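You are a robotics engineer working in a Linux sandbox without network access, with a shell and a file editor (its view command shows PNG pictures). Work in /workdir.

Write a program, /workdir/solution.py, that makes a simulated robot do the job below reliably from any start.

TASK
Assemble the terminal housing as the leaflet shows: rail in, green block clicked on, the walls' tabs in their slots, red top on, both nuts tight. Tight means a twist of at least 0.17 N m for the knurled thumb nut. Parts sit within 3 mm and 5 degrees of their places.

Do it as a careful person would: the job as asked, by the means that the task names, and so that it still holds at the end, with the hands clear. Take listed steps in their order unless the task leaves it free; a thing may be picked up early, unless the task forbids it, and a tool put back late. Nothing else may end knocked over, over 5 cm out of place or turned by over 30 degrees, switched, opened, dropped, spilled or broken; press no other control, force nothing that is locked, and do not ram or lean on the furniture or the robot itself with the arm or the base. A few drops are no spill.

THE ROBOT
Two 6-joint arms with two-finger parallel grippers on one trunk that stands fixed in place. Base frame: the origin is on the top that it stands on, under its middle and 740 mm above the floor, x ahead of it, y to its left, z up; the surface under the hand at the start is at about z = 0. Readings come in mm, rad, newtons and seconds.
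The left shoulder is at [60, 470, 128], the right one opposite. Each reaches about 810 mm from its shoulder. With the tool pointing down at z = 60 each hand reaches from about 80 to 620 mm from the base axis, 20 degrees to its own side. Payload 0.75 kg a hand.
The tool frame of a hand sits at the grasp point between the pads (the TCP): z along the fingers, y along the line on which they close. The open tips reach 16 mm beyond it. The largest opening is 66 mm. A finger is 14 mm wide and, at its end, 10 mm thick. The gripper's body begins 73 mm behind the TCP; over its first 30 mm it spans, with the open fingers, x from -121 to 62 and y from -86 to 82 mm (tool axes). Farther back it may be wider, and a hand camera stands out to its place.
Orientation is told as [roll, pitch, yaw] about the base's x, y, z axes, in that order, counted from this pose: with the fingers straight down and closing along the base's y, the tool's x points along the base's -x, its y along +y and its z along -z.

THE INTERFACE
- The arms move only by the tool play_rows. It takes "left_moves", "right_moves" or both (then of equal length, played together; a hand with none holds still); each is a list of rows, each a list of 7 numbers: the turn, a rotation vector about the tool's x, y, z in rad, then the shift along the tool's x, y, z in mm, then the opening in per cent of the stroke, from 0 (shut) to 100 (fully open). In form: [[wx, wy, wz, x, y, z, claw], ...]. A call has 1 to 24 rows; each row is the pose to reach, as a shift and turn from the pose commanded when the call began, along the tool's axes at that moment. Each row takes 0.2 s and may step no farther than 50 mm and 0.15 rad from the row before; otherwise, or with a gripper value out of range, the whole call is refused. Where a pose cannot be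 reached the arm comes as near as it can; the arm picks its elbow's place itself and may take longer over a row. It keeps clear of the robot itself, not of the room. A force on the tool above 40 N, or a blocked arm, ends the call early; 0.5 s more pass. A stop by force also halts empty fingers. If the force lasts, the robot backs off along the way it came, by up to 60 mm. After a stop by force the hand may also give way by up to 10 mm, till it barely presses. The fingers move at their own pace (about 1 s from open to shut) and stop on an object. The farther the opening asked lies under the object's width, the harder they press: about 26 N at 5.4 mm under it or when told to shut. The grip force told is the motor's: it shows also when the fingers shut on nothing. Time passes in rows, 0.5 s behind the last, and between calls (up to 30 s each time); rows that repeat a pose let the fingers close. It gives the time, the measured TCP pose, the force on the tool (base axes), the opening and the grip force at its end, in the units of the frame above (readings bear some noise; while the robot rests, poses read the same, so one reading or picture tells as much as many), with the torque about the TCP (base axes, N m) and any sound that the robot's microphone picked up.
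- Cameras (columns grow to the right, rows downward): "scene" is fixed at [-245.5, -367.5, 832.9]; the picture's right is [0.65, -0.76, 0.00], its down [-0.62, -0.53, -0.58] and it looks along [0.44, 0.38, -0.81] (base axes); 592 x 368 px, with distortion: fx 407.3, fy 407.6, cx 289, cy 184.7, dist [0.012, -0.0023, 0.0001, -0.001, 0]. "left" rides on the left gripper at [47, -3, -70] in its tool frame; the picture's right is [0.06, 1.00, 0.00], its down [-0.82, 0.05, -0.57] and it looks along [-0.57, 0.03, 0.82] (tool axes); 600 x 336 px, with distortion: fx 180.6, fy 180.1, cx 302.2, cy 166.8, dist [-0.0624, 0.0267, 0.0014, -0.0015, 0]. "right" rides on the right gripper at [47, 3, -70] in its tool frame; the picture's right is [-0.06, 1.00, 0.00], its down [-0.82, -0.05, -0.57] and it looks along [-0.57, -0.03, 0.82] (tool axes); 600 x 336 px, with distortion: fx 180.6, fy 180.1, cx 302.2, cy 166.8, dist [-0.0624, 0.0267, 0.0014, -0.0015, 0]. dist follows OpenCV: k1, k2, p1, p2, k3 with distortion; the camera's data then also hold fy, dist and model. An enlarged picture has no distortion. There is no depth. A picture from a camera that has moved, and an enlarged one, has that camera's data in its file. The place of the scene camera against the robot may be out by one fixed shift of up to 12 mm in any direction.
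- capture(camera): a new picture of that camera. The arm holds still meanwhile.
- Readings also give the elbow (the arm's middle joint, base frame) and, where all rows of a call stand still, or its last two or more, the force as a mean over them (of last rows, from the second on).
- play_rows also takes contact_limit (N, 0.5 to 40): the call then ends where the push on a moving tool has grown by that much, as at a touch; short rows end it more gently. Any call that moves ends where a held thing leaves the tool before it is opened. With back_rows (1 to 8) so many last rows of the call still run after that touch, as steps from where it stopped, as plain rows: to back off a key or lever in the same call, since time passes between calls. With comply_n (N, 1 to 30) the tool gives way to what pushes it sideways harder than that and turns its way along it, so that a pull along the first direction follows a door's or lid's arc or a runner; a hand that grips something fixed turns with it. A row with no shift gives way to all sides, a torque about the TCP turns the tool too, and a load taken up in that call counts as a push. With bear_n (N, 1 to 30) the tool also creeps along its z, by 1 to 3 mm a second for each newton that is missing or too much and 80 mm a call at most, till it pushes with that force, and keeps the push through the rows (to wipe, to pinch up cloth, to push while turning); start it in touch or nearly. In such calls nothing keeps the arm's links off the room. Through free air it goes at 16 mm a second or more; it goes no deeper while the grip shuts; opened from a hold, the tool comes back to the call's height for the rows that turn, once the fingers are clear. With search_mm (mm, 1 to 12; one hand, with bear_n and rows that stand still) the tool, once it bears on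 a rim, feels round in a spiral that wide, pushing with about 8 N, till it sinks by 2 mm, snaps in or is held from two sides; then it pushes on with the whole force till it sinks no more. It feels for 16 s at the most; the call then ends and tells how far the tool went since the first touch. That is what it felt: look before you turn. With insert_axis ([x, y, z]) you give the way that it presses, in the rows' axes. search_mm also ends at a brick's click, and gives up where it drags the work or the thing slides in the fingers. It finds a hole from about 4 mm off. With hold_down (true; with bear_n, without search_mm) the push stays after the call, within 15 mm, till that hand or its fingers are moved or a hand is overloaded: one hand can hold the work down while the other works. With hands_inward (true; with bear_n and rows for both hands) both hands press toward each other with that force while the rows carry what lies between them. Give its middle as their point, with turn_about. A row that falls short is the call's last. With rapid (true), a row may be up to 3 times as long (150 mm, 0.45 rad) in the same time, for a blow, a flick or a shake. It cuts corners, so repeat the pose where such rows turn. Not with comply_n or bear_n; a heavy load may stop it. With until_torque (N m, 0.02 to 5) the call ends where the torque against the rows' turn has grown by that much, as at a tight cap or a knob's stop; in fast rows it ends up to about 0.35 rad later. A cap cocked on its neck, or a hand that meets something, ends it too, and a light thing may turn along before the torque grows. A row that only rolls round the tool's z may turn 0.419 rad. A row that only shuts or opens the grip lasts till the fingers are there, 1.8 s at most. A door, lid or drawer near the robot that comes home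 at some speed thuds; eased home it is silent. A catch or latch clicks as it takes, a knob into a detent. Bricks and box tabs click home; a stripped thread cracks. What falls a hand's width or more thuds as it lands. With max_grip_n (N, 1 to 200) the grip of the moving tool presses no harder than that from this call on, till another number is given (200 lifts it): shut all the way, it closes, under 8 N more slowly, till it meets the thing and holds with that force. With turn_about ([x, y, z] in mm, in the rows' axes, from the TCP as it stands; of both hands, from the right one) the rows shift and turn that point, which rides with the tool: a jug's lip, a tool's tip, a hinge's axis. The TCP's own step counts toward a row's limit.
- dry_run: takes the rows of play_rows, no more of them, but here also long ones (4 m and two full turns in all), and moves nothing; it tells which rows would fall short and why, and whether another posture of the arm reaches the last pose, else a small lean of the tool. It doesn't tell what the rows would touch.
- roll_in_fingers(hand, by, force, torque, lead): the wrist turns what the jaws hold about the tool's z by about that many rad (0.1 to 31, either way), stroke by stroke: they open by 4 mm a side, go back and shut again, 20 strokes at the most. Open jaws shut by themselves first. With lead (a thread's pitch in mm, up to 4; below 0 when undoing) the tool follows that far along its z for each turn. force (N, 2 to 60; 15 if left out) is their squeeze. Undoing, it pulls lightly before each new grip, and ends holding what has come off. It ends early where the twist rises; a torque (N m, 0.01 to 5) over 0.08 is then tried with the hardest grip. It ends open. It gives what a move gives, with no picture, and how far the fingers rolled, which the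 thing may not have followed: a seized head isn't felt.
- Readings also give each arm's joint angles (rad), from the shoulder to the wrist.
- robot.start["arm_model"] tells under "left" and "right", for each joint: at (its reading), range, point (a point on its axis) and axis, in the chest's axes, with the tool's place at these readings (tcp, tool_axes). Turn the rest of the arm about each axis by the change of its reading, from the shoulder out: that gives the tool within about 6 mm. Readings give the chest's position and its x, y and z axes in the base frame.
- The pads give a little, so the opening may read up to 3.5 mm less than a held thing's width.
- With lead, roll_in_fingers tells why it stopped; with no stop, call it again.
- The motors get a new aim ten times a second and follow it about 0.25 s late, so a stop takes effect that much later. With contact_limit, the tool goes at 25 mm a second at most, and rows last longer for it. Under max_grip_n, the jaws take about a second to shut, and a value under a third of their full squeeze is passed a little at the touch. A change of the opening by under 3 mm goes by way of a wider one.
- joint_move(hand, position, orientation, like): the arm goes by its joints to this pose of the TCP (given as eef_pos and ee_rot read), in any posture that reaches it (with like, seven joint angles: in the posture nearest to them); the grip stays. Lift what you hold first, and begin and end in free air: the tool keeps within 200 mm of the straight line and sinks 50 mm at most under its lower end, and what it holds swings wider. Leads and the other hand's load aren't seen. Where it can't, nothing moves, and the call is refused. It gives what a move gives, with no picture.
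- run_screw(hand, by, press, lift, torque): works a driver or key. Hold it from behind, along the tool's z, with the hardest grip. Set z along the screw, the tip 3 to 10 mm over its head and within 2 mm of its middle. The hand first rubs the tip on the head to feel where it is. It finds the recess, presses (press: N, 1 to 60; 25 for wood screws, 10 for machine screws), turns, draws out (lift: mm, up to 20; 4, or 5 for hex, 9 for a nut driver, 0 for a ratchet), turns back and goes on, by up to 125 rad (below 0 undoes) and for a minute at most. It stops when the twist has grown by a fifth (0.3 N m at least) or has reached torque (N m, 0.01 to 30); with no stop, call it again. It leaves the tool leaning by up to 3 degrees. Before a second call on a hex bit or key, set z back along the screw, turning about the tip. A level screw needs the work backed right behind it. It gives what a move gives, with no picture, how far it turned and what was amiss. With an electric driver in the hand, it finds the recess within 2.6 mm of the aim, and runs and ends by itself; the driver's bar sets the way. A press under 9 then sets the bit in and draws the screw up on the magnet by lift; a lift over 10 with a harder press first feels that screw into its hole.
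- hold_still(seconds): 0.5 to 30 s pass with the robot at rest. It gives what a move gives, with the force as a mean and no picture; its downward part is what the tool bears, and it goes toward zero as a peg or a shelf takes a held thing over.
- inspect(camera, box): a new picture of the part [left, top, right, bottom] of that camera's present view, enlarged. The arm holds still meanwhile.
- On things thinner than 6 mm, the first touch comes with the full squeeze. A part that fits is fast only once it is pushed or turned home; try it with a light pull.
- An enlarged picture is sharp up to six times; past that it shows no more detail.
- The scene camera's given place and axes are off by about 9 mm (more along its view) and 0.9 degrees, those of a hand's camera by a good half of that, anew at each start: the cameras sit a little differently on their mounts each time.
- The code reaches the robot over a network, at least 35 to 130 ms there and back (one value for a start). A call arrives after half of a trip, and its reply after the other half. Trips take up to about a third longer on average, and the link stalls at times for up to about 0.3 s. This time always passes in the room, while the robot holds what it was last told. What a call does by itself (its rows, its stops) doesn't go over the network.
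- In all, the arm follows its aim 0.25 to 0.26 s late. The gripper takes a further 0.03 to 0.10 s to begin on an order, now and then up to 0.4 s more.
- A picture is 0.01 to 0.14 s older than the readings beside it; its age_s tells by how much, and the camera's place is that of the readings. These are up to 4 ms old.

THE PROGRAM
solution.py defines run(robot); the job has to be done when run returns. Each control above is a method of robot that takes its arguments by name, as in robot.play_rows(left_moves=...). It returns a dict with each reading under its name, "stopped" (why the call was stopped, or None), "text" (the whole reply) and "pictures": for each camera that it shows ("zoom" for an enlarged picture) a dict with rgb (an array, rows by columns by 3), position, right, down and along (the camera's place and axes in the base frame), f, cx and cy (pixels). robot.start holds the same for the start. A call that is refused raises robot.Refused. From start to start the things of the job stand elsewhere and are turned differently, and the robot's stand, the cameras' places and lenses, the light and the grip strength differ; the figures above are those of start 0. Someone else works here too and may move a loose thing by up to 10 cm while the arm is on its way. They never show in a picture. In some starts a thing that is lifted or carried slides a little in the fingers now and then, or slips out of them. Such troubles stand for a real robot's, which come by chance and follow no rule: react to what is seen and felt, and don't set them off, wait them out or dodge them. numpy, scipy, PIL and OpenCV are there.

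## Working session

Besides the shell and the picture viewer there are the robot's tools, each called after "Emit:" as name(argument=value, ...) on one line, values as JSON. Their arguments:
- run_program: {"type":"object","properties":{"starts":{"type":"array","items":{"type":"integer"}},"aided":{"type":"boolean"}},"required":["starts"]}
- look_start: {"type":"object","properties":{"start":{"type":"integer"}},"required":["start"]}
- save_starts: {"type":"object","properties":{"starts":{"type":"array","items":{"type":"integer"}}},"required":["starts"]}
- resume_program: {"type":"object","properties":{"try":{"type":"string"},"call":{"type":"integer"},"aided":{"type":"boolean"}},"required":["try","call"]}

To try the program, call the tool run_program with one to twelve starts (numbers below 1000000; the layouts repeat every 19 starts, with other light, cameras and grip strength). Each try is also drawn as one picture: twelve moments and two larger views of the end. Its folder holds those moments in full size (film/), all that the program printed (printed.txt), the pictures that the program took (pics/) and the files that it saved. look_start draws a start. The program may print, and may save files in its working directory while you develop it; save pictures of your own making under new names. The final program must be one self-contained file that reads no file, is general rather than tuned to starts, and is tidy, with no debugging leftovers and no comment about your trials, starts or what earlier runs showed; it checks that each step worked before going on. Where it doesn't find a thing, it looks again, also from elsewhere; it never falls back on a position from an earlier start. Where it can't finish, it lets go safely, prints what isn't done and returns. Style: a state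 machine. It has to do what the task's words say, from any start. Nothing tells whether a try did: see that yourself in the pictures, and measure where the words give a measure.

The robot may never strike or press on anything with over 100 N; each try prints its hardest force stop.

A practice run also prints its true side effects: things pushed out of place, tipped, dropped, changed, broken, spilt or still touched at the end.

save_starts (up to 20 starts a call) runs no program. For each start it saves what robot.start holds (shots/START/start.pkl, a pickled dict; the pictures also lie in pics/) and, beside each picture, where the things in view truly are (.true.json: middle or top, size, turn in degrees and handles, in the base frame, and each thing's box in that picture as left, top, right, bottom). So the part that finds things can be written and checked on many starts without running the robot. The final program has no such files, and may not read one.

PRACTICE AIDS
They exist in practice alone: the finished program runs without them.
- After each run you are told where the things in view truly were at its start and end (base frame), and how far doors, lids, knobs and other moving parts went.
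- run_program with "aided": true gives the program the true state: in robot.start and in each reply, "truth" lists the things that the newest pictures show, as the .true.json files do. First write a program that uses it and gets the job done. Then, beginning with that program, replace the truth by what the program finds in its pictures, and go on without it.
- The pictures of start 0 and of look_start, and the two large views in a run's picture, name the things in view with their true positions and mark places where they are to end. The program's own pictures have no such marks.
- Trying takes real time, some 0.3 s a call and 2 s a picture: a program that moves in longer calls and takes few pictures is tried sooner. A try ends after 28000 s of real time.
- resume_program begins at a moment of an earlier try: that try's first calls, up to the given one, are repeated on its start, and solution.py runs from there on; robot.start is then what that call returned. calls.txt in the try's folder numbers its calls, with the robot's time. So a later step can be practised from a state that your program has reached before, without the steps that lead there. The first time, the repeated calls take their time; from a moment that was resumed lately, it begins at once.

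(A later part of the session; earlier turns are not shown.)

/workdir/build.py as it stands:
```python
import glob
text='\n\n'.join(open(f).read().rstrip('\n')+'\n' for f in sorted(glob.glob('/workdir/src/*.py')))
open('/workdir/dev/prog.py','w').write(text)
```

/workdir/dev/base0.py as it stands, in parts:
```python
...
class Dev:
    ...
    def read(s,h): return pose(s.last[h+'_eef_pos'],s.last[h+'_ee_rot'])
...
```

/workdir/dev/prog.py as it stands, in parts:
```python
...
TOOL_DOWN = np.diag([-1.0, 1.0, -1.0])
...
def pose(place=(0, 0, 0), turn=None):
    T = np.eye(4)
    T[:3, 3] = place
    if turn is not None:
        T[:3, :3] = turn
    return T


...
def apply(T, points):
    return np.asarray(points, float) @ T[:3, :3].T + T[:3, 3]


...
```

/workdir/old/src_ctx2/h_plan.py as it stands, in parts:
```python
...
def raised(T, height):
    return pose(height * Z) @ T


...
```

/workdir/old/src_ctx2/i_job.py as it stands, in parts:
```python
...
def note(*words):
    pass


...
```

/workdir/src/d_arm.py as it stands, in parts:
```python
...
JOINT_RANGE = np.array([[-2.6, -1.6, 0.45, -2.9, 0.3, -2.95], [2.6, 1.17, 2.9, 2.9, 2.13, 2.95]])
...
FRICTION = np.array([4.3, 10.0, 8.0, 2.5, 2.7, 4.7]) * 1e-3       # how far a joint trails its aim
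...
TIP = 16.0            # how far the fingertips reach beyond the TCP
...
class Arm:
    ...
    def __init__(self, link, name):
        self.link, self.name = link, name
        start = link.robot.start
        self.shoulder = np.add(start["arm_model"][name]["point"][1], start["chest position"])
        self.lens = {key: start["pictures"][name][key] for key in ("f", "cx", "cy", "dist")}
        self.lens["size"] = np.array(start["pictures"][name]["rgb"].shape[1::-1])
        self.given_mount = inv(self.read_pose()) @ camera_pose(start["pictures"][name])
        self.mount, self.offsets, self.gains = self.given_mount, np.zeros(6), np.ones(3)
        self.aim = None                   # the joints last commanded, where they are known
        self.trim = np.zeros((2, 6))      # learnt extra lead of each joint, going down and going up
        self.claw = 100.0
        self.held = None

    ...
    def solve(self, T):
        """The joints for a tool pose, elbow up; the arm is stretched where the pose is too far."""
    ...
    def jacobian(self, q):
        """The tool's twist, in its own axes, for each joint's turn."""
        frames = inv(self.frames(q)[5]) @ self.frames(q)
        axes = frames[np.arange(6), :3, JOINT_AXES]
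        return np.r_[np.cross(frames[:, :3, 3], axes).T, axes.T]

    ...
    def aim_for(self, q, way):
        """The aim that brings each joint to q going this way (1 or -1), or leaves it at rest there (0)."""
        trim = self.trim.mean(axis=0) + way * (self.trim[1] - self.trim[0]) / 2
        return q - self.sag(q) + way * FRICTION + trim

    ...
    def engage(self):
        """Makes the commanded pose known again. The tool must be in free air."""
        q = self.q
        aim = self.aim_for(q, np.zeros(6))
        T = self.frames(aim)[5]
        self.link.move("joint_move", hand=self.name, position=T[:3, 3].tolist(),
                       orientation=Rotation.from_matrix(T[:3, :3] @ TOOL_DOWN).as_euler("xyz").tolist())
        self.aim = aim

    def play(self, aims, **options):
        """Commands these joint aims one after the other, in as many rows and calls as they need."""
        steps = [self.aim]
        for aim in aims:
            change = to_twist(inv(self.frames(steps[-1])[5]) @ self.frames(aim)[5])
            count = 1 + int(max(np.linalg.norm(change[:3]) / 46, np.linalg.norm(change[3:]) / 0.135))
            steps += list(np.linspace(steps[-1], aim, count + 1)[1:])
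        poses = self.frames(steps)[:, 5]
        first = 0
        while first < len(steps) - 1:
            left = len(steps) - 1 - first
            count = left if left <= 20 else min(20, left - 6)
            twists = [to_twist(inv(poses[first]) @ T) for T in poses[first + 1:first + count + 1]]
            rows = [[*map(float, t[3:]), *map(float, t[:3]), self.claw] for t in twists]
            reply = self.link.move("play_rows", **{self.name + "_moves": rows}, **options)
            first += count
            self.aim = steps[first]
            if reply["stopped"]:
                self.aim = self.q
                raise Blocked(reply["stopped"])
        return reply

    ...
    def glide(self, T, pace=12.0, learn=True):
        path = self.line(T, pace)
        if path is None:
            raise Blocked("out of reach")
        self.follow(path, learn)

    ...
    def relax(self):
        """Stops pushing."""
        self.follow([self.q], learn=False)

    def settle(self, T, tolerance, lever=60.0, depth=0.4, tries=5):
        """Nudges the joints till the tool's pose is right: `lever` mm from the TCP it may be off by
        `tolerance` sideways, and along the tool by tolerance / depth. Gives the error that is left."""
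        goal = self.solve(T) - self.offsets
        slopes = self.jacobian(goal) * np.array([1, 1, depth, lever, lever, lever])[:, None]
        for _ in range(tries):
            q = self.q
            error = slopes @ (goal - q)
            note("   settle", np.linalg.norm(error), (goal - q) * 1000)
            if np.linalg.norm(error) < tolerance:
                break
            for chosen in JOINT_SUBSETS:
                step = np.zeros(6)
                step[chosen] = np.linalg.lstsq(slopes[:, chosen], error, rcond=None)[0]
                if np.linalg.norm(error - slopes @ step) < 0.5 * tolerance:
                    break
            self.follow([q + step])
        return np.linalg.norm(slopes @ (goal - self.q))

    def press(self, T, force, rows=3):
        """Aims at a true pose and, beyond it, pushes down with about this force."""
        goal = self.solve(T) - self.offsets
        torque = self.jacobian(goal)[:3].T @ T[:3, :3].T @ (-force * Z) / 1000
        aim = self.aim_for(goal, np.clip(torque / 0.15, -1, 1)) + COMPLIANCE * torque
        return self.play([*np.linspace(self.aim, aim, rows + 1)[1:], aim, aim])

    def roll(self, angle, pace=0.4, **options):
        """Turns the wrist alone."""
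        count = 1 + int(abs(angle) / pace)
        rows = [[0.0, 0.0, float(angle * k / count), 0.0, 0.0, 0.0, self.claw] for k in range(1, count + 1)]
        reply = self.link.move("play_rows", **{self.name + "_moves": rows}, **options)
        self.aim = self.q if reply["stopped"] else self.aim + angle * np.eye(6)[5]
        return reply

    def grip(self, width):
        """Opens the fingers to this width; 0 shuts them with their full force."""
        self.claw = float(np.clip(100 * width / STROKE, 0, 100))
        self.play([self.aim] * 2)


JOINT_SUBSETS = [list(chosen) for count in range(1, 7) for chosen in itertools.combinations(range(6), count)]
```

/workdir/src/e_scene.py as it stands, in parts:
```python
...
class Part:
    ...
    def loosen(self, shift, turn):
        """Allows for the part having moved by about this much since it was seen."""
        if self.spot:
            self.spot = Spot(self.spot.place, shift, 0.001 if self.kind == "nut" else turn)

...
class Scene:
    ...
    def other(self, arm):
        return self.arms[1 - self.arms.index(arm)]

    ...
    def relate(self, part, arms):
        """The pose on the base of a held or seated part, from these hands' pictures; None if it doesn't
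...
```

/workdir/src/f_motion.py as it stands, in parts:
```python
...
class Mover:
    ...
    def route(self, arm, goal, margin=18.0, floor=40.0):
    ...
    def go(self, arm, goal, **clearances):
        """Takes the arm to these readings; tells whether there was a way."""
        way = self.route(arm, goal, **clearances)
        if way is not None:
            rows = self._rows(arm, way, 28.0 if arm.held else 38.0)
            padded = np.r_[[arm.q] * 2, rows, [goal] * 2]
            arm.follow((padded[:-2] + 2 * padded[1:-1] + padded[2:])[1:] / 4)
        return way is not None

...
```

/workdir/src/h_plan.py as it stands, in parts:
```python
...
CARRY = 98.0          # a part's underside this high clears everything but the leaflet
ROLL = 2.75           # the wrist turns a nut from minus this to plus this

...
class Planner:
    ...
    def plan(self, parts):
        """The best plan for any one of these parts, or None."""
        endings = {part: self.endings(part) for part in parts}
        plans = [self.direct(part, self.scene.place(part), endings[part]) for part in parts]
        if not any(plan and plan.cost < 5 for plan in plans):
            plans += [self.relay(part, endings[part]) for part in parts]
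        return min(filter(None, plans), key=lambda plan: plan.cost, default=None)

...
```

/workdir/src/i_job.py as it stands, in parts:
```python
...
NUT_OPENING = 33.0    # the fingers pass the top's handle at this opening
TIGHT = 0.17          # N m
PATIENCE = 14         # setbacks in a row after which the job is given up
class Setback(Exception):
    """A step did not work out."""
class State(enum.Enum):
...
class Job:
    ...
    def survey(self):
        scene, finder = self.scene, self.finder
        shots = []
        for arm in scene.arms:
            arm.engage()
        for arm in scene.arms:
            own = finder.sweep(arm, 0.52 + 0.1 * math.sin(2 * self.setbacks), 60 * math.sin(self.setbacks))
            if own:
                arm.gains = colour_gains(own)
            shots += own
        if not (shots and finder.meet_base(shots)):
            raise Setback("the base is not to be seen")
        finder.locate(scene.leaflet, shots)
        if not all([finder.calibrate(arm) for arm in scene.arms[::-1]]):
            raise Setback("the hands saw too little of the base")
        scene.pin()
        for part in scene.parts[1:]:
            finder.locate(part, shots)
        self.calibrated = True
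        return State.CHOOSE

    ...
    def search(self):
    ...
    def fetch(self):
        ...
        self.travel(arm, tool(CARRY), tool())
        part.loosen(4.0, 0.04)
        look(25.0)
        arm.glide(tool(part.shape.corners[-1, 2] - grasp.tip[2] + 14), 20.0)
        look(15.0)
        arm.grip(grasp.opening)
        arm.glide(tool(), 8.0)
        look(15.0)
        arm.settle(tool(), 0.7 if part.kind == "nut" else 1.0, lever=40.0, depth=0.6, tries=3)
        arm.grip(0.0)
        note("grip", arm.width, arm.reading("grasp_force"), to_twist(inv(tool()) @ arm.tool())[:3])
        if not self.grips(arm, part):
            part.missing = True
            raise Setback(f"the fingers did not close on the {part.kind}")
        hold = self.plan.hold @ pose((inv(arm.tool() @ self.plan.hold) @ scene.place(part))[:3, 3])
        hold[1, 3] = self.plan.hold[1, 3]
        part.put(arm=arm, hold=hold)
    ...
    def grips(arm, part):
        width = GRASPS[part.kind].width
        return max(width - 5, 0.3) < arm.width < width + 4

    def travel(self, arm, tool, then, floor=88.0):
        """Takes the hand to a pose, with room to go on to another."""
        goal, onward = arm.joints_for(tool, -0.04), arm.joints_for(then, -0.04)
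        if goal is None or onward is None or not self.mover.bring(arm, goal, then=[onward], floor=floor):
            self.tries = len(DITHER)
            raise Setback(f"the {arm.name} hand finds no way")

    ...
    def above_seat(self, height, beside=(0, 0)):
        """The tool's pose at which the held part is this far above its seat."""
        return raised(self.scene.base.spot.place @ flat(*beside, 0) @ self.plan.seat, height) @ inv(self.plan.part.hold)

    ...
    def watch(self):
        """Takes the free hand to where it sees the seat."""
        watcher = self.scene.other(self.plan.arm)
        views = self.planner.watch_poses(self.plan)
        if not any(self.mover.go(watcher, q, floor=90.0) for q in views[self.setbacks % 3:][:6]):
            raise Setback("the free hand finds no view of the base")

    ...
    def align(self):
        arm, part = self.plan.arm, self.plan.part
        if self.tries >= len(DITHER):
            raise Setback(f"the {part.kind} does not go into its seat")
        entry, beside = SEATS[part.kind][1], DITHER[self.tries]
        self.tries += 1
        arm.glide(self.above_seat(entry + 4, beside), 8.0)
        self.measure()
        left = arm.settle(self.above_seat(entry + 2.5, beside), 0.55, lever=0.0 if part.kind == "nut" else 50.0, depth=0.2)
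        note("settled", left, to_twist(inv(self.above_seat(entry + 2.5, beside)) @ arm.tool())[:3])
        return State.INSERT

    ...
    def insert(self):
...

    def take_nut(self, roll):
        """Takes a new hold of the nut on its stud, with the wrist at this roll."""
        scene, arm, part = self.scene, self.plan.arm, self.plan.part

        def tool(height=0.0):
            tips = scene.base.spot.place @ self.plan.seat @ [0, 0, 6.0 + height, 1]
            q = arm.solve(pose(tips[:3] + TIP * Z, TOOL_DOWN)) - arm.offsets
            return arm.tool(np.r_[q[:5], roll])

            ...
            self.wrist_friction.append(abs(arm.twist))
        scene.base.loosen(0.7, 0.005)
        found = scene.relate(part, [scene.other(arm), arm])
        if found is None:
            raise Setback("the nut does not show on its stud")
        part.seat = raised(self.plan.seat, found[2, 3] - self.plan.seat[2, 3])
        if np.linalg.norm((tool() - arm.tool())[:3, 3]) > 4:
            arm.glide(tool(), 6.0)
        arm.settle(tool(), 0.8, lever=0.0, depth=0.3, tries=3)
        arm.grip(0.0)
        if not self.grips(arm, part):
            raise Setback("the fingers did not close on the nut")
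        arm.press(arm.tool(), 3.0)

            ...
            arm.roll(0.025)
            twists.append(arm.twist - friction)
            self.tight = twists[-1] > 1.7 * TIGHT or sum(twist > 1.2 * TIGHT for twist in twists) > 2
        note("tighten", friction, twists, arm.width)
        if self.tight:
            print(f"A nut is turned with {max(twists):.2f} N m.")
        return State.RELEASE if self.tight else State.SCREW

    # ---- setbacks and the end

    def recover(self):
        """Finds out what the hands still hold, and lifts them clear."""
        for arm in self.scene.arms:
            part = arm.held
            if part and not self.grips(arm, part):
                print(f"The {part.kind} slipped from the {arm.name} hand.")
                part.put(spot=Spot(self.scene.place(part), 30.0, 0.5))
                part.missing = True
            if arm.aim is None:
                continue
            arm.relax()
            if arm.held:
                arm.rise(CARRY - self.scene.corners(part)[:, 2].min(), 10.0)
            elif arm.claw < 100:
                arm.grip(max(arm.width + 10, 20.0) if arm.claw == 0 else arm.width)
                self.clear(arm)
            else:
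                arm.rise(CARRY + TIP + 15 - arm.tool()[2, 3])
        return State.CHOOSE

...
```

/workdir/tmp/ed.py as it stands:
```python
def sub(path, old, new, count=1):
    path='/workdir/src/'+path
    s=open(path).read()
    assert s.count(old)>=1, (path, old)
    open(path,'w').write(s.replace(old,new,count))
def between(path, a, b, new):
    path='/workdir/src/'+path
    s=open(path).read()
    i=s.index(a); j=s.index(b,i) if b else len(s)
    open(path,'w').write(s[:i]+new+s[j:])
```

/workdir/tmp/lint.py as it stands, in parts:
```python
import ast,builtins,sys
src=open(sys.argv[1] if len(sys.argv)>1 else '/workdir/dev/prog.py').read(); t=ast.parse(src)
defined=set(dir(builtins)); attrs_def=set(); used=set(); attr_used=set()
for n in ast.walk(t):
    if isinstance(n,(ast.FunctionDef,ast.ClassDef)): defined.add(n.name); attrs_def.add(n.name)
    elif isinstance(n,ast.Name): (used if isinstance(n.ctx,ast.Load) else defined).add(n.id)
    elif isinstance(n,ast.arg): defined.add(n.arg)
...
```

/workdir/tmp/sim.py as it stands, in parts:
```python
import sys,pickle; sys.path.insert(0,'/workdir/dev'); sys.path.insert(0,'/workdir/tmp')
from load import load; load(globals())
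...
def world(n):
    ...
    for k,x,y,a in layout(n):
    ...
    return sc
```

```bash
cd /workdir && python3 - <<'EOF'
import sys; sys.path.insert(0,'/workdir/tmp')
from ed import *
between('d_arm.py','    def settle(self','    def press(self','''    def settle(self, T, tolerance, lever=50.0, depth=0.4, tries=10):
        """Pulls each joint a little harder, step by step, till the tool's pose is right: `lever` mm from
        the TCP it may be off by `tolerance` sideways, and along the tool by tolerance / depth."""
        goal = self.solve(T) - self.offsets
        slopes = self.jacobian(goal) * np.array([1, 1, depth, lever, lever, lever])[:, None]
        q, way, moved = self.q, np.zeros(6), np.zeros(6)
        for _ in range(tries):
            note("   settle", np.linalg.norm(slopes @ (goal - q)), (goal - q) * 1000)
            if np.linalg.norm(slopes @ (goal - q)) < tolerance:
                break
            step = np.clip(goal - q, -0.015, 0.015)
            wanted = np.sign(step) * (np.abs(step) * np.linalg.norm(slopes, axis=0) > 0.35 * tolerance)
            onward = self.aim + 0.8 * step + 0.15 * wanted * FRICTION * (moved * wanted < 5e-4)
            aim = np.where(wanted == way, onward, self.aim_for(q + step, 0.6 * wanted))
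            self.play([np.where(wanted == 0, self.aim, aim)] * 2)
            way, moved, q = np.where(wanted == 0, way, wanted), self.q - q, self.q
            lead = np.clip(self.aim - self.aim_for(q, way), -0.01, 0.01) * (moved * wanted > 8e-4)
            self.trim += lead * np.where([way < 0, way > 0], 0.5, 0.1)
        note("   settled", np.linalg.norm(slopes @ (goal - q)), _)

''')
sub('d_arm.py','''

JOINT_SUBSETS = [list(chosen) for count in range(1, 7) for chosen in itertools.combinations(range(6), count)]''','')
sub('d_arm.py','''        self.aim = None                   # the joints last commanded, where they are known
''','''        self.aim = self.q                 # the joints last commanded
        self.engaged = False              # after a stop, the aim is only roughly known
''')
sub('d_arm.py','''        """Makes the commanded pose known again. The tool must be in free air."""
        q = self.q
        aim = self.aim_for(q, np.zeros(6))
''','''        """Makes the commanded pose known again. The tool must be in free air."""
        if self.engaged:
            return
        self.trim -= self.trim.mean(axis=0)
        aim = self.aim_for(self.q, np.zeros(6))
''')
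sub('d_arm.py','''        self.aim = aim

    def play''','''        self.aim, self.engaged = aim, True

    def play''')
sub('d_arm.py','''                self.aim = self.q
                raise''','''                self.aim, self.engaged = self.q, False
                raise''')
sub('d_arm.py','''        self.aim = self.q if reply["stopped"] else self.aim + angle * np.eye(6)[5]
        return reply''','''        self.aim = self.aim + angle * np.eye(6)[5]
        if reply["stopped"]:
            self.aim, self.engaged = self.q, False
        return reply["stopped"]''')
sub('f_motion.py','''        way = self.route(arm, goal, **clearances)
''','''        arm.engage()
        way = self.route(arm, goal, **clearances)
''')
sub('i_job.py','''        for arm in scene.arms:
            arm.engage()
        for arm in scene.arms:
            own''','''        for arm in scene.arms:
            own''')
sub('i_job.py','''            if arm.aim is None:
                continue
''','')
sub('i_job.py','''        left = arm.settle(self.above_seat(entry + 2.5, beside), 0.55, lever=0.0 if part.kind == "nut" else 50.0, depth=0.2)
        note("settled", left, to_twist''','''        arm.settle(self.above_seat(entry + 2.5, beside), 0.55, lever=25.0 if part.kind == "nut" else 50.0, depth=0.2)
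        note("aligned", to_twist''')
sub('i_job.py','''lever=40.0, depth=0.6, tries=3)''','''lever=40.0, depth=0.6, tries=6)''')
sub('i_job.py','''arm.settle(tool(), 0.8, lever=0.0, depth=0.3, tries=3)''','''arm.settle(tool(), 0.9, lever=25.0, depth=0.3, tries=5)''')
sub('h_plan.py','ROLL = 2.75 ','ROLL = 2.6  ')
between('i_job.py','    def take_nut(self','    # ---- setbacks and the end','''    def take_nut(self):
        """Takes a new hold of the nut on its stud, with the wrist turned back. Gives how high the nut stands."""
        scene, arm, part = self.scene, self.plan.arm, self.plan.part

        def tool(height=0.0):
            tips = apply(scene.base.spot.place @ self.plan.seat, (6.0 + height) * Z)
            q = arm.solve(pose(tips + TIP * Z, TOOL_DOWN)) - arm.offsets
            return arm.tool(np.r_[q[:5], -ROLL])

        if np.linalg.norm((tool() - arm.tool())[:3, 3]) > 15:
            self.travel(arm, tool(35.0), tool())
            self.watch()
            arm.grip(NUT_OPENING)
        else:
            arm.relax()
            arm.grip(NUT_OPENING)
            arm.roll(-ROLL - arm.aim[5])
            self.wrist_friction.append(abs(arm.twist))
        scene.base.loosen(0.7, 0.005)
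        found = scene.relate(part, [scene.other(arm), arm])
        if found is None:
            raise Setback("the nut does not show on its stud")
        height = found[2, 3] - self.plan.seat[2, 3]
        part.seat = raised(self.plan.seat, height)
        if np.linalg.norm((tool() - arm.tool())[:3, 3]) > 4:
            arm.glide(tool(), 6.0)
        arm.settle(tool(), 0.9, lever=25.0, depth=0.3, tries=5)
        arm.grip(0.0)
        if not self.grips(arm, part):
            raise Setback("the fingers did not close on the nut")
        arm.press(arm.tool(), 3.0)
        return height

    def screw(self):
        """One stroke of the wrist; slower when the nut is nearly down."""
        arm = self.plan.arm
        self.strokes += 1
        if self.strokes > 15:
            self.setbacks = PATIENCE
            raise Setback("the nut does not run down")
        height = self.take_nut()
        for angle, pace in [(2 * ROLL, 0.4)] if height > 2.2 else [(ROLL, 0.12)] * 2:
            stopped = arm.roll(angle, pace, until_torque=0.15)
            note("stroke", height, arm.q[5], arm.twist, arm.width, stopped)
            if stopped:
                return State.TIGHTEN
        return State.SCREW

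    def tighten(self):
        """Turns on in small steps till the twist, less the wrist's own friction, is well over the demand."""
        arm = self.plan.arm
        friction, twists = np.median(self.wrist_friction or [0.1]) + 0.02, []
        while len(twists) < 16 and arm.aim[5] < JOINT_RANGE[1, 5] - 0.04 and not self.tight:
            arm.roll(0.025)
            twists.append(arm.twist - friction)
            self.tight = twists[-1] > 1.8 * TIGHT or sum(twist > 1.3 * TIGHT for twist in twists) > 2
        note("tighten", friction, twists, arm.width)
        if self.tight:
            print(f"A nut is turned with {max(twists):.2f} N m.")
        return State.RELEASE if self.tight else State.SCREW

''')
EOF
python3 build.py; python3 tmp/lint.py; sed -i 's/        self.aim = self.q                 # the joints/        self.aim = self.q                 # the joints/' src/d_arm.py; python3 - <<'EOF'
import sys; sys.path.insert(0,'/workdir/tmp')
from sim import *
sc=world(0); print(sc.arms[0].aim)
EOF
cat > tmp/sum.py <<'EOF'
import sys,glob,re
pat=sys.argv[2] if len(sys.argv)>2 else r'!!|Traceback|Error|tighten|thread|nudge|stage'
for d in sorted(glob.glob(f'/workdir/runs/{sys.argv[1]}*')):
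    try: L=open(d+'/notes.txt').read().splitlines()
    except FileNotFoundError: continue
    print('##',d.split('/')[-1],L[-1][:60])
    for l in L:
        if re.search(pat,l): print('  ',l[:130])
EOF
```

```text
undefined []
unused defs ['align', 'choose', 'fetch', 'finish', 'insert', 'on_level', 'recover', 'release', 'run', 'screw', 'survey', 'thread', 'tighten', 'tilt_of', 'verify', 'wrap']
unused names ['words']
long [933, 1050, 1561, 1636, 1718]
[-1.07  0.42  0.85 -0.    1.89 -1.06]
```

Emit:
run_program(starts=[2,3,4,5,6,7])

```text
start 2: the program ran to its end; ended at 925 s after 487 calls; force stops 0; side effects: th nut is still touched; picture: runs/019_start2/film.png
truly, at the start (base frame, mm): slotted housing base middle [305.0, 71.0, 40.0], turned -95.0 degrees; top hat rail middle [502.0, -141.0, 10.0], turned -173.0 degrees; bent housing wall middle [154.0, 265.0, 32.0], turned 144.0 degrees; bent housing wall middle [391.0, 398.0, 32.0], turned 115.0 degrees; housing top middle [188.0, -236.0, 15.0], turned 5.0 degrees; terminal block middle [372.0, 247.0, 16.0], turned -76.0 degrees; knurled thumb nut middle [101.0, 14.0, 8.0], turned -18.0 degrees; knurled thumb nut middle [201.0, 12.0, 8.0], turned 110.0 degrees; housing leaflet middle [598.0, 128.0, 133.0], turned -98.0 degrees
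truly, at the end (base frame, mm): slotted housing base middle [304.0, 72.0, 40.0], turned -95.0 degrees; top hat rail middle [304.0, 73.0, 26.0], turned -95.0 degrees; bent housing wall middle [327.0, 71.0, 39.0], turned 85.0 degrees; bent housing wall middle [281.0, 74.0, 40.0], turned -95.0 degrees; housing top middle [304.0, 71.0, 78.0], turned 86.0 degrees; terminal block middle [304.0, 73.0, 42.0], turned -95.0 degrees; knurled thumb nut middle [308.0, 127.0, 80.0], turned -11.0 degrees; knurled thumb nut middle [299.0, 17.0, 80.0], turned -11.0 degrees; housing leaflet middle [598.0, 128.0, 133.0], turned -98.0 degrees
A nut is turned with 0.37 N m.
A nut is turned with 0.37 N m.

start 3: the program ran to its end; ended at 766 s after 412 calls; force stops 0; side effects: none; picture: runs/019_start3/film.png
truly, at the start (base frame, mm): slotted housing base middle [179.0, -10.0, 40.0], turned -106.0 degrees; top hat rail middle [432.0, -305.0, 10.0], turned -54.0 degrees; bent housing wall middle [318.0, 97.0, 32.0], turned 105.0 degrees; bent housing wall middle [313.0, 301.0, 32.0], turned -64.0 degrees; housing top middle [182.0, -282.0, 15.0], turned -32.0 degrees; terminal block middle [124.0, 271.0, 16.0], turned -77.0 degrees; knurled thumb nut middle [291.0, -112.0, 8.0], turned 87.0 degrees; knurled thumb nut middle [83.0, 146.0, 8.0], turned -50.0 degrees; housing leaflet middle [545.0, -4.0, 133.0], turned -91.0 degrees
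truly, at the end (base frame, mm): slotted housing base middle [179.0, -10.0, 40.0], turned -106.0 degrees; top hat rail middle [179.0, -9.0, 26.0], turned 75.0 degrees; bent housing wall middle [201.0, -15.0, 40.0], turned 74.0 degrees; bent housing wall middle [156.0, -4.0, 40.0], turned -106.0 degrees; housing top middle [179.0, -10.0, 78.0], turned 74.0 degrees; terminal block middle [179.0, -9.0, 42.0], turned -106.0 degrees; knurled thumb nut middle [291.0, -112.0, 8.0], turned 87.0 degrees; knurled thumb nut middle [83.0, 146.0, 8.0], turned -50.0 degrees
FETCH: the nut is not where it was
FETCH: the nut is not where it was
FETCH: the nut is not where it was
FETCH: the nut is not where it was
FETCH: the nut is not where it was
FETCH: the nut is not where it was
FETCH: the nut is not where it was
FETCH: the nut is not where it was
FETCH: the nut is not where it was
FETCH: the nut is not where it was
FETCH: the nut is not where it was
FETCH: the nut is not where it was
FETCH: the nut is not where it was
FETCH: the nut is not where it was
Not done: nut, nut

start 4: the program ran to its end; ended at 910 s after 474 calls; force stops 0; side effects: none; picture: runs/019_start4/film.png
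truly, at the start (base frame, mm): slotted housing base middle [249.0, -13.0, 40.0], turned -74.0 degrees; top hat rail middle [288.0, -228.0, 10.0], turned -75.0 degrees; bent housing wall middle [226.0, 210.0, 32.0], turned -105.0 degrees; bent housing wall middle [397.0, 232.0, 32.0], turned -21.0 degrees; housing top middle [108.0, -309.0, 15.0], turned -126.0 degrees; terminal block middle [97.0, 170.0, 16.0], turned -158.0 degrees; knurled thumb nut middle [307.0, 139.0, 8.0], turned 62.0 degrees; knurled thumb nut middle [60.0, -94.0, 8.0], turned 123.0 degrees; housing leaflet middle [568.0, -130.0, 133.0], turned -87.0 degrees
truly, at the end (base frame, mm): slotted housing base middle [248.0, -11.0, 40.0], turned -73.0 degrees; top hat rail middle [248.0, -11.0, 26.0], turned -73.0 degrees; bent housing wall middle [269.0, -5.0, 40.0], turned 107.0 degrees; bent housing wall middle [226.0, -18.0, 40.0], turned -73.0 degrees; housing top middle [247.0, -11.0, 78.0], turned -73.0 degrees; knurled thumb nut middle [232.0, 41.0, 80.0], turned 148.0 degrees; knurled thumb nut middle [264.0, -64.0, 80.0], turned -167.0 degrees; housing leaflet middle [568.0, -130.0, 133.0], turned -87.0 degrees
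A nut is turned with 0.27 N m.
A nut is turned with 0.36 N m.
The housing is assembled and both nuts are tight.

start 5: the program ran to its end; ended at 983 s after 541 calls; force stops 0; side effects: none; picture: runs/019_start5/film.png
truly, at the start (base frame, mm): slotted housing base middle [270.0, -66.0, 40.0], turned 88.0 degrees; top hat rail middle [242.0, -323.0, 10.0], turned -44.0 degrees; bent housing wall middle [112.0, 241.0, 32.0], turned -101.0 degrees; bent housing wall middle [349.0, 163.0, 32.0], turned -49.0 degrees; housing top middle [54.0, -267.0, 15.0], turned 33.0 degrees; terminal block middle [389.0, -164.0, 16.0], turned 34.0 degrees; knurled thumb nut middle [348.0, -241.0, 8.0], turned 152.0 degrees; knurled thumb nut middle [114.0, -117.0, 8.0], turned 53.0 degrees; housing leaflet middle [564.0, -28.0, 133.0], turned -89.0 degrees
truly, at the end (base frame, mm): slotted housing base middle [269.0, -71.0, 40.0], turned 87.0 degrees; bent housing wall middle [292.0, -72.0, 40.0], turned 88.0 degrees; bent housing wall middle [246.0, -70.0, 40.0], turned -93.0 degrees; housing top middle [268.0, -72.0, 78.0], turned 88.0 degrees; terminal block middle [268.0, -71.0, 42.0], turned 88.0 degrees; knurled thumb nut middle [266.0, -126.0, 80.0], turned -58.0 degrees; knurled thumb nut middle [271.0, -16.0, 80.0], turned 176.0 degrees
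FETCH: the nut is not where it was
FETCH: the nut is not where it was
A nut is turned with 0.29 N m.
SCREW: the nut does not show on its stud
A nut is turned with 0.33 N m.
The housing is assembled and both nuts are tight.

start 6: the program ran to its end; ended at 1121 s after 602 calls; force stops 0; side effects: none; picture: runs/019_start6/film.png
truly, at the start (base frame, mm): slotted housing base middle [260.0, 63.0, 40.0], turned 158.0 degrees; top hat rail middle [413.0, -76.0, 10.0], turned -170.0 degrees; bent housing wall middle [262.0, 239.0, 32.0], turned -123.0 degrees; bent housing wall middle [432.0, 436.0, 32.0], turned -71.0 degrees; housing top middle [137.0, -235.0, 15.0], turned -166.0 degrees; terminal block middle [491.0, 189.0, 16.0], turned -42.0 degrees; knurled thumb nut middle [193.0, -119.0, 8.0], turned 33.0 degrees; knurled thumb nut middle [493.0, -186.0, 8.0], turned 177.0 degrees; housing leaflet middle [680.0, 122.0, 133.0], turned -89.0 degrees
truly, at the end (base frame, mm): slotted housing base middle [260.0, 65.0, 40.0], turned 156.0 degrees; top hat rail middle [260.0, 66.0, 26.0], turned -24.0 degrees; bent housing wall middle [269.0, 86.0, 40.0], turned 156.0 degrees; bent housing wall middle [251.0, 45.0, 40.0], turned -24.0 degrees; housing top middle [260.0, 66.0, 78.0], turned 156.0 degrees; terminal block middle [260.0, 66.0, 42.0], turned -24.0 degrees; knurled thumb nut middle [310.0, 43.0, 80.0], turned -171.0 degrees; knurled thumb nut middle [210.0, 87.0, 80.0], turned -56.0 degrees
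A nut is turned with 0.33 N m.
A nut is turned with 0.32 N m.
The housing is assembled and both nuts are tight.

start 7: the program ran to its end; ended at 1046 s after 537 calls; force stops 0; side effects: none; picture: runs/019_start7/film.png
truly, at the start (base frame, mm): slotted housing base middle [141.0, 47.0, 40.0], turned 90.0 degrees; top hat rail middle [189.0, -139.0, 10.0], turned 162.0 degrees; bent housing wall middle [99.0, 284.0, 32.0], turned 94.0 degrees; bent housing wall middle [303.0, 287.0, 32.0], turned 137.0 degrees; housing top middle [296.0, -294.0, 15.0], turned -94.0 degrees; terminal block middle [270.0, 169.0, 16.0], turned 106.0 degrees; knurled thumb nut middle [328.0, -22.0, 8.0], turned -76.0 degrees; knurled thumb nut middle [376.0, 44.0, 8.0], turned 40.0 degrees; housing leaflet middle [517.0, -46.0, 133.0], turned -90.0 degrees
truly, at the end (base frame, mm): slotted housing base middle [141.0, 46.0, 40.0], turned 90.0 degrees; top hat rail middle [141.0, 46.0, 26.0], turned -90.0 degrees; bent housing wall middle [118.0, 46.0, 40.0], turned -90.0 degrees; bent housing wall middle [164.0, 46.0, 40.0], turned 90.0 degrees; housing top middle [142.0, 45.0, 78.0], turned -90.0 degrees; terminal block middle [141.0, 46.0, 42.0], turned 90.0 degrees; knurled thumb nut middle [141.0, -9.0, 80.0], turned 86.0 degrees; knurled thumb nut middle [376.0, 44.0, 8.0], turned 40.0 degrees
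FETCH: the wall is not where it was
STAGE: stopped in row 9 (left hand): the held thing left the tool; the commanded pose is now the measured one
The wall slipped from the left hand.
A nut is turned with 0.39 N m.
FETCH: the nut is not where it was
FETCH: the nut is not where it was
FETCH: the nut is not where it was
FETCH: the nut is not where it was
FETCH: the nut is not where it was
FETCH: the nut is not where it was
FETCH: the nut is not where it was
FETCH: the nut is not where it was
FETCH: the nut is not where it was
FETCH: the nut is not where it was
FETCH: the nut is not where it was
FETCH: the nut is not where it was
FETCH: the nut is not where it was
FETCH: the nut is not where it was
Not done: nut
```

```bash
cd /workdir; python3 tmp/sum.py 019 '!!.*(STAGE|SCREW|wall)|Traceback|Error|tighten|thread|nudge|staged'; tail -12 runs/019_start2/notes.txt | cut -c1-200; grep -E "check nut|locate nut" runs/019_start3/notes.txt | head -12
```

```text
## 019_start2 
   246 nudge 9.58 [-3.2 -0.2]
   300 thread 6.68 5.68 5.79 2.59
   372 tighten 0.09 [0.12 0.27 0.37] 21.50
   403 thread 6.03 5.33 5.93 2.59
   469 tighten 0.09 [0.26 0.37] 21.70
   487 tighten 0.09 [] 21.80
   487 Traceback (most recent call last):
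     File "/workdir/dev/prog.py", line 2022, in tighten
   ValueError: max() iterable argument is empty
## 019_start3 412 == DONE
   136 nudge 2.93 [1.5 -0.7]
   226 nudge 4.24 [0.3 0.5]
   269 nudge 5.70 [0.8 0.3]
## 019_start4 474 == DONE
   287 thread 6.83 5.74 5.64 2.59
   357 tighten 0.09 [0.13 0.26 0.23 0.27] 21.10
   390 thread 7.00 6.30 6.60 2.59
   463 tighten 0.09 [0.21 0.24 0.22 0.36] 20.90
## 019_start5 541 == DONE
   210 nudge 8.20 [3.1 -0.9]
   228 nudge 3.70 [0.6 0.1]
   332 thread 6.03 5.24 5.24 2.60
   402 tighten 0.07 [0.24 0.29 0.27] 22.90
   441 thread 7.38 6.35 6.44 2.59
   484 !! SCREW the nut does not show on its stud
   531 tighten 0.09 [0.28 0.27 0.33] 21.50
## 019_start6 602 == DONE
   81 staged -1.18
   189 nudge 8.27 [-0.7 -1.0]
   262 staged -0.55
   320 staged 0.22
   356 thread 6.39 5.69 5.69 2.60
   433 tighten 0.08 [0.05 0.23 0.29 0.33] 21.40
   456 staged 0.52
   483 thread 5.81 4.01 4.42 2.59
   576 tighten 0.07 [0.18 0.18 0.15 0.15 0.12 0.10 0.09 0.14 0.07 0.07 0.03 0.07 -0.01 0.00 -0.04 -0.03] 22.10
   592 tighten 0.07 [0.11 0.22 0.32] 21.80
## 019_start7 537 == DONE
   180 !! FETCH the wall is not where it was
   198 !! STAGE stopped in row 9 (left hand): the held thing left the tool; the commanded pose is now the measured one
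   284 nudge 5.85 [1.2 -0.9]
   326 thread 6.07 4.51 4.59 2.59
   394 tighten 0.11 [0.06 0.24 0.39] 21.40
487 Traceback (most recent call last):
  File "/workdir/dev/harness.py", line 56, in drive
    job.step(); checkpoint(job)
    ~~~~~~~~^^
  File "/workdir/dev/prog.py", line 1687, in step
    self.state = getattr(self, self.state.name.lower())()
                 ~~~~~~~~~~~~~~~~~~~~~~~~~~~~~~~~~~~~~~^^
  File "/workdir/dev/prog.py", line 2022, in tighten
    print(f"A nut is turned with {max(twists):.2f} N m.")
                                  ~~~^^^^^^^^
ValueError: max() iterable argument is empty

64 locate nut 1.00 [287.2 -111.7] -0.00
64 locate nut 1.00 [79.3 145.8] 0.00
282 check nut left 0.82 [0.5 0.3 -0.1 0.0 0.0 0.0]
284 check nut left 0.00 [0.0 0.0 -0.0 0.0 -0.0 -0.0]
289 locate nut 1.00 [79.3 145.9] -0.00
291 check nut left 0.81 [-0.2 0.2 -0.2 0.0 0.0 0.0]
293 check nut left 0.00 [0.0 0.0 -0.0 -0.0 -0.0 -0.0]
298 locate nut 1.00 [79.1 145.9] 0.00
300 check nut left 0.82 [0.6 0.2 -0.1 0.0 0.0 0.0]
302 check nut left 0.00 [0.0 0.0 -0.0 -0.0 -0.0 -0.0]
307 locate nut 1.00 [79.0 145.9] 0.00
309 check nut left 0.82 [0.6 0.1 -0.1 0.0 -0.0 0.0]
```

```bash
cd /workdir && awk '$1>=466' runs/019_start2/notes.txt | grep -v settle | cut -c1-150 | head -14; ls runs/019_start7 | grep look_ | tr '\n' ' ' | cut -c1-600; SC=0.55 python3 tmp/mont.py tmp/a.png 3 runs/019_start3/look_282.jpg runs/019_start3/look_284.jpg $(ls runs/019_start7/look_4[0-1]*.jpg | head -3) runs/019_start7/look_180.jpg 2>&1 | tail -1; python3 tmp/mont.py tmp/b.png 1 runs/019_start5/look_484.jpg; cat tmp/mont.py
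```

```text
466 stroke 1.07 -0.01 0.23 21.70 None
467 stroke 1.07 0.49 -0.19 21.70 stopped in row 5 (left hand): the torque grew by the amount asked; the commanded pose is now the measured one
467 == TIGHTEN
469 tighten 0.09 [0.26 0.37] 21.70
469 == RELEASE
473 == VERIFY
475 relate nut 1 [76.6 93.0] [100.0 100.0] [-1.3 -1.4 2.2 0.4 -0.4 -0.0] base [1.6 0.3 0.2]
475 == SCREW
482 relate nut 1 [91.4 86.9] [100.0 98.2] [0.4 0.1 0.7 0.2 -0.1 -0.0] base [-0.7 0.0 0.1]
487 stroke 0.72 -1.84 -0.08 21.80 stopped in row 9 (left hand): the torque grew by the amount asked; the commanded pose is now the measured one
487 == TIGHTEN
487 tighten 0.09 [] 21.80
487 Traceback (most recent call last):
  File "/workdir/dev/harness.py", line 56, in drive
look_083.jpg look_086.jpg look_095.jpg look_101.jpg look_118.jpg look_121.jpg look_140.jpg look_154.jpg look_158.jpg look_161.jpg look_170.jpg look_176.jpg look_180.jpg look_192.jpg look_227.jpg look_231.jpg look_234.jpg look_249.jpg look_255.jpg look_269.jpg look_272.jpg look_288.jpg look_294.jpg look_307.jpg look_312.jpg look_315.jpg look_331.jpg look_340.jpg look_348.jpg look_357.jpg look_368.jpg look_376.jpg look_385.jpg look_400.jpg look_404.jpg look_413.jpg look_416.jpg look_427.jpg look_436.jpg look_445.jpg look_454.jpg look_463.jpg look_472.jpg look_481.jpg look_490.jpg look_493.jpg lo

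import sys, cv2, numpy as np, os
out=sys.argv[1]; cols=int(sys.argv[2]); fs=sys.argv[3:]
ims=[]
for f in fs:
    im=cv2.imread(f)
    sc=float(os.environ.get('SC',1))
    if sc!=1: im=cv2.resize(im,None,fx=sc,fy=sc,interpolation=cv2.INTER_AREA if sc<1 else cv2.INTER_CUBIC)
    cv2.putText(im,os.path.basename(f)[:-4],(3,14),0,0.45,(0,255,255),1)
    ims.append(im)
H=max(i.shape[0] for i in ims); W=max(i.shape[1] for i in ims)
rows=(len(ims)+cols-1)//cols
M=np.zeros((rows*H,cols*W,3),np.uint8)
for k,i in enumerate(ims):
    M[k//cols*H:k//cols*H+i.shape[0],k%cols*W:k%cols*W+i.shape[1]]=i
cv2.imwrite(out,M)
```

View /workdir/tmp/a.png

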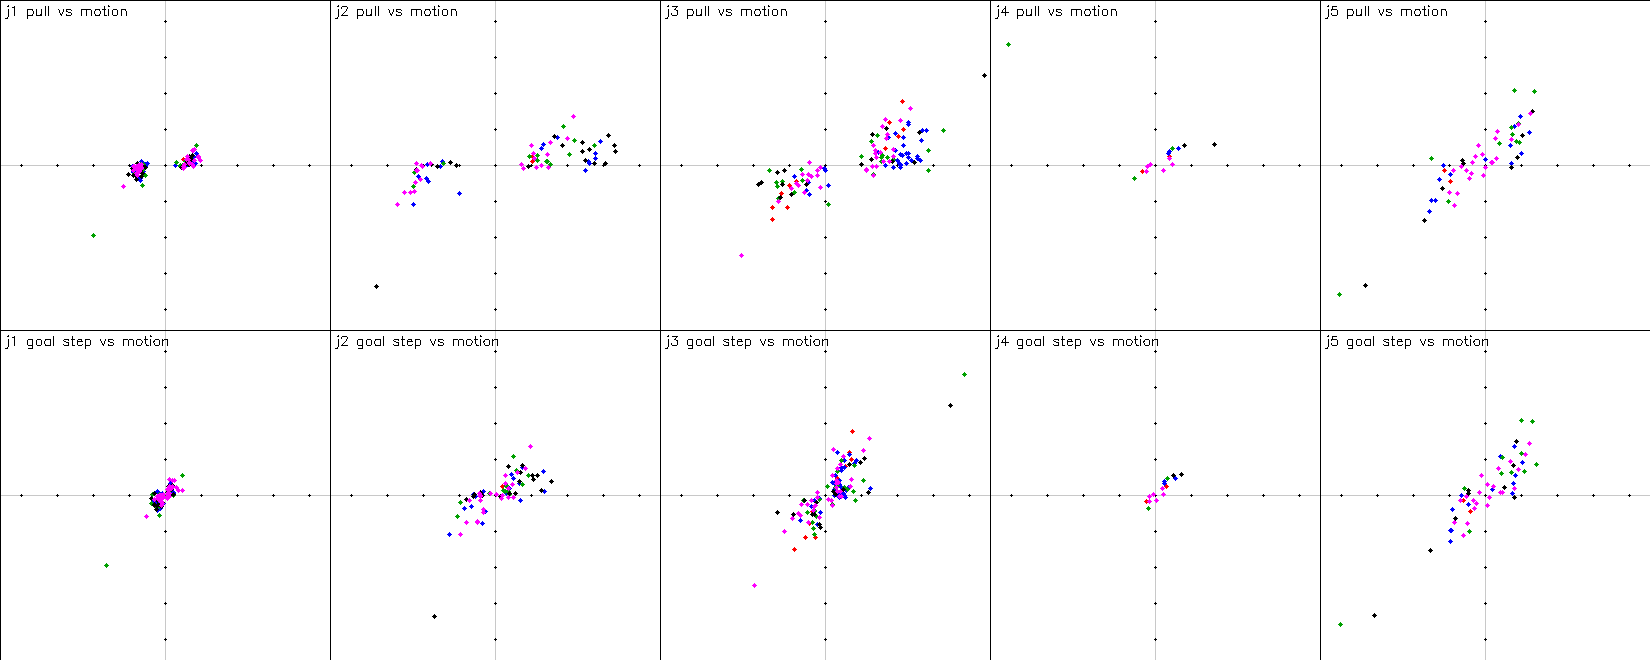

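View /workdir/tmp/b.png

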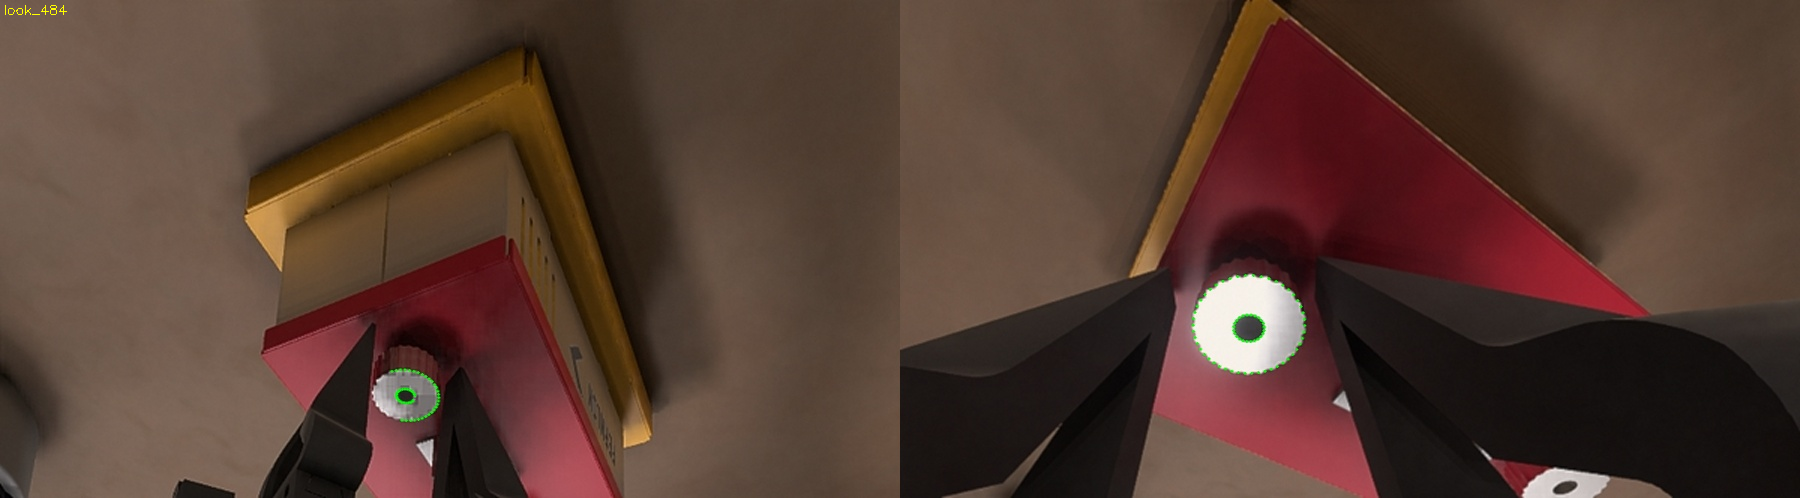

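```bash
cd /workdir && awk '$1>=440 && $1<=500' runs/019_start5/notes.txt | grep -E "relate|locate" | cut -c1-150; SC=0.6 python3 tmp/mont.py tmp/a.png 3 runs/019_start3/look_284.jpg runs/019_start3/look_293.jpg runs/019_start7/look_404.jpg runs/019_start7/look_416.jpg runs/019_start7/look_180.jpg runs/019_start7/look_192.jpg; awk '$1>=172 && $1<=215' runs/019_start7/notes.txt | grep -v settle | cut -c1-130
```

```text
446 relate nut 1 [0.0 86.3] [100.0 100.0] [0.0 -0.6 0.4 0.2 -0.0 0.0] base [0.7 -0.2 -0.0]
456 relate nut 1 [0.0 89.0] [100.0 100.0] [0.2 -0.5 -0.7 0.1 0.0 0.0] base [0.0 -0.2 0.1]
464 relate nut 1 [0.0 90.0] [100.0 100.0] [0.1 -0.6 -0.6 0.2 0.0 0.0] base [0.0 -0.0 0.0]
475 relate nut 1 [0.0 69.5] [100.0 100.0] [-0.5 -0.9 -1.4 0.3 -0.1 -0.0] base [-0.1 1.0 -0.1]
475 relate nut 3 [0.0 69.6] [100.0 100.0] [-0.5 -0.9 -1.4 0.3 -0.1 0.0] base [-0.1 1.3 -0.2]
484 relate nut 1 [0.0 0.0] [99.3 100.0] [-0.1 -0.2 -0.3 0.1 -0.0 0.0] base [0.3 -0.6 -0.1]
484 relate nut 3 [0.0 0.0] [99.3 100.0] [-0.0 -0.0 -0.3 0.1 0.0 0.0] base [0.5 -0.9 -0.3]
492 locate base 0.90 [272.8 -69.6] 87.55
494 relate nut 1 [0.0 90.9] [100.0 100.0] [0.0 -0.8 0.0 0.3 0.0 -0.0] base [0.3 -0.1 -0.0]
500 relate nut 1 [0.0 73.2] [100.0 100.0] [0.1 -0.6 -0.5 0.2 -0.0 0.0] base [1.2 -0.9 0.0]
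174 == VERIFY
176 relate wall 1 [89.6 90.4] [98.7 97.9] [0.3 0.3 0.2 -0.0 -0.1 -0.1] base [0.1 0.1 0.0]
176 sits [0.3 0.3 0.2 -0.0 -0.1 -0.1]
176 verified wall [0.3 0.3 0.2 -0.0 -0.1 -0.1]
176 == CHOOSE
176 == FETCH wall left 5.22 stage
178 check wall left 1.00 [1.7 1.2 0.2 -0.0 0.0 -0.1]
180 check wall left 0.00 [-0.0 -0.0 0.0 0.0 0.0 -0.0]
180 !! FETCH the wall is not where it was
180 == RECOVER
183 == CHOOSE
183 == SEARCH
185 locate wall 0.97 [33.0 230.8] 93.77
185 == CHOOSE
185 == FETCH wall left 5.21 stage
187 check wall left 0.95 [-0.1 0.1 0.2 -0.0 0.0 -0.1]
189 check wall left 0.93 [0.6 0.0 -0.1 -0.0 -0.0 0.0]
192 check wall left 0.79 [-0.0 -0.1 -0.0 -0.0 0.0 -0.0]
193 grip 1.20 26.10 [0.1 -0.0 0.5]
194 == STAGE
197 hold wall 1.00 [0.0 -0.1 1.6 -1.9 -0.4 0.2]
198 !! STAGE stopped in row 9 (left hand): the held thing left the tool; the commanded pose is now the measured one
198 == RECOVER
203 == CHOOSE
203 == SEARCH
208 locate wall 0.96 [260.8 29.0] -90.28
208 == CHOOSE
208 == FETCH wall right 0.93 
212 check wall right 0.98 [0.2 0.2 0.5 0.1 0.1 -0.1]
214 check wall right 0.92 [0.3 0.0 0.2 0.1 0.0 0.0]
```

View /workdir/tmp/a.png

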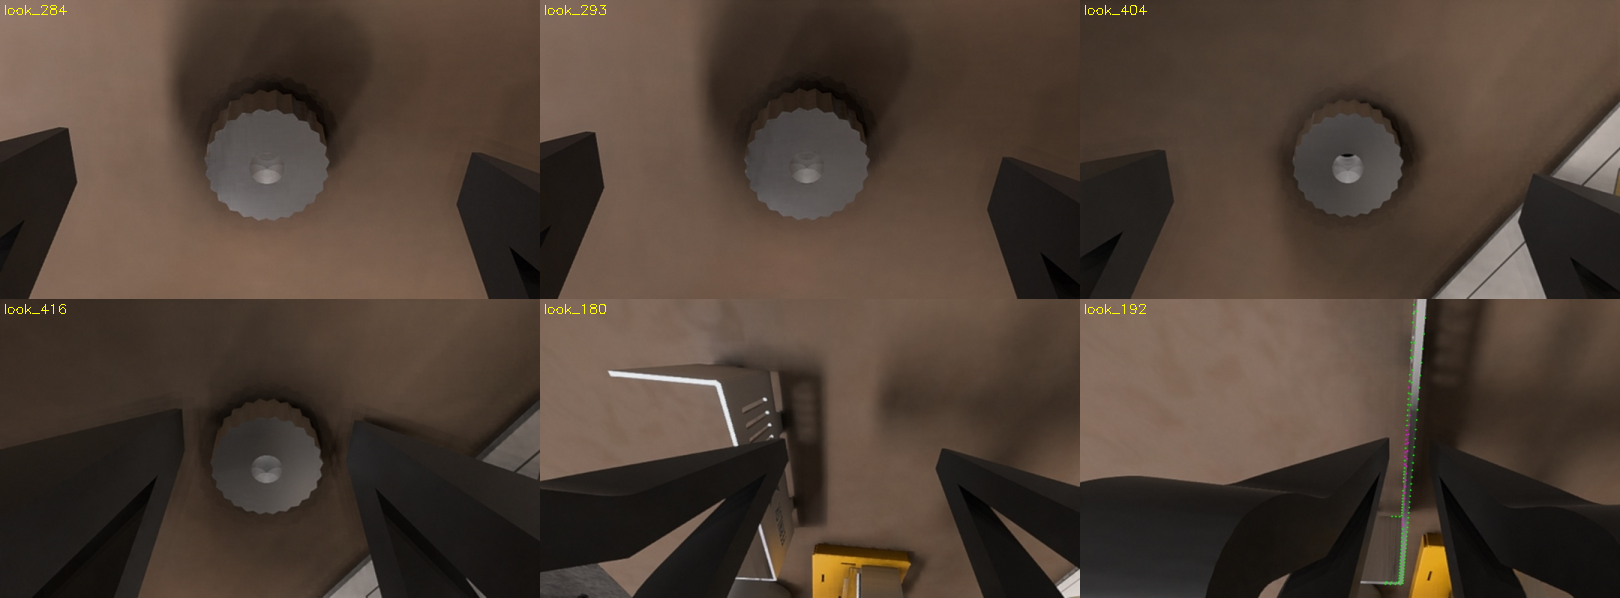

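```bash
cd /workdir && ls runs/019_start5/pics | tail -62 | head -8; ls runs/019_start5 | grep -E "ck_44"; cat runs/019_start5/pics/$(ls runs/019_start5/pics | grep json | tail -1) | head -c 600
```

```text
453_zoom.json
453_zoom.png
454_zoom.json
454_zoom.png
457_zoom.json
457_zoom.png
459_zoom.json
459_zoom.png
ck_441_SCREW.pkl
{"position": [250.3, -56.3, 206.8], "right": [-0.8788, 0.4744, -0.0526], "down": [0.3564, 0.7254, 0.5889], "along": [0.3174, 0.4987, -0.8065], "f": 378.0, "cx": 429.9, "cy": 365.2, "age_s": 0.047}
```

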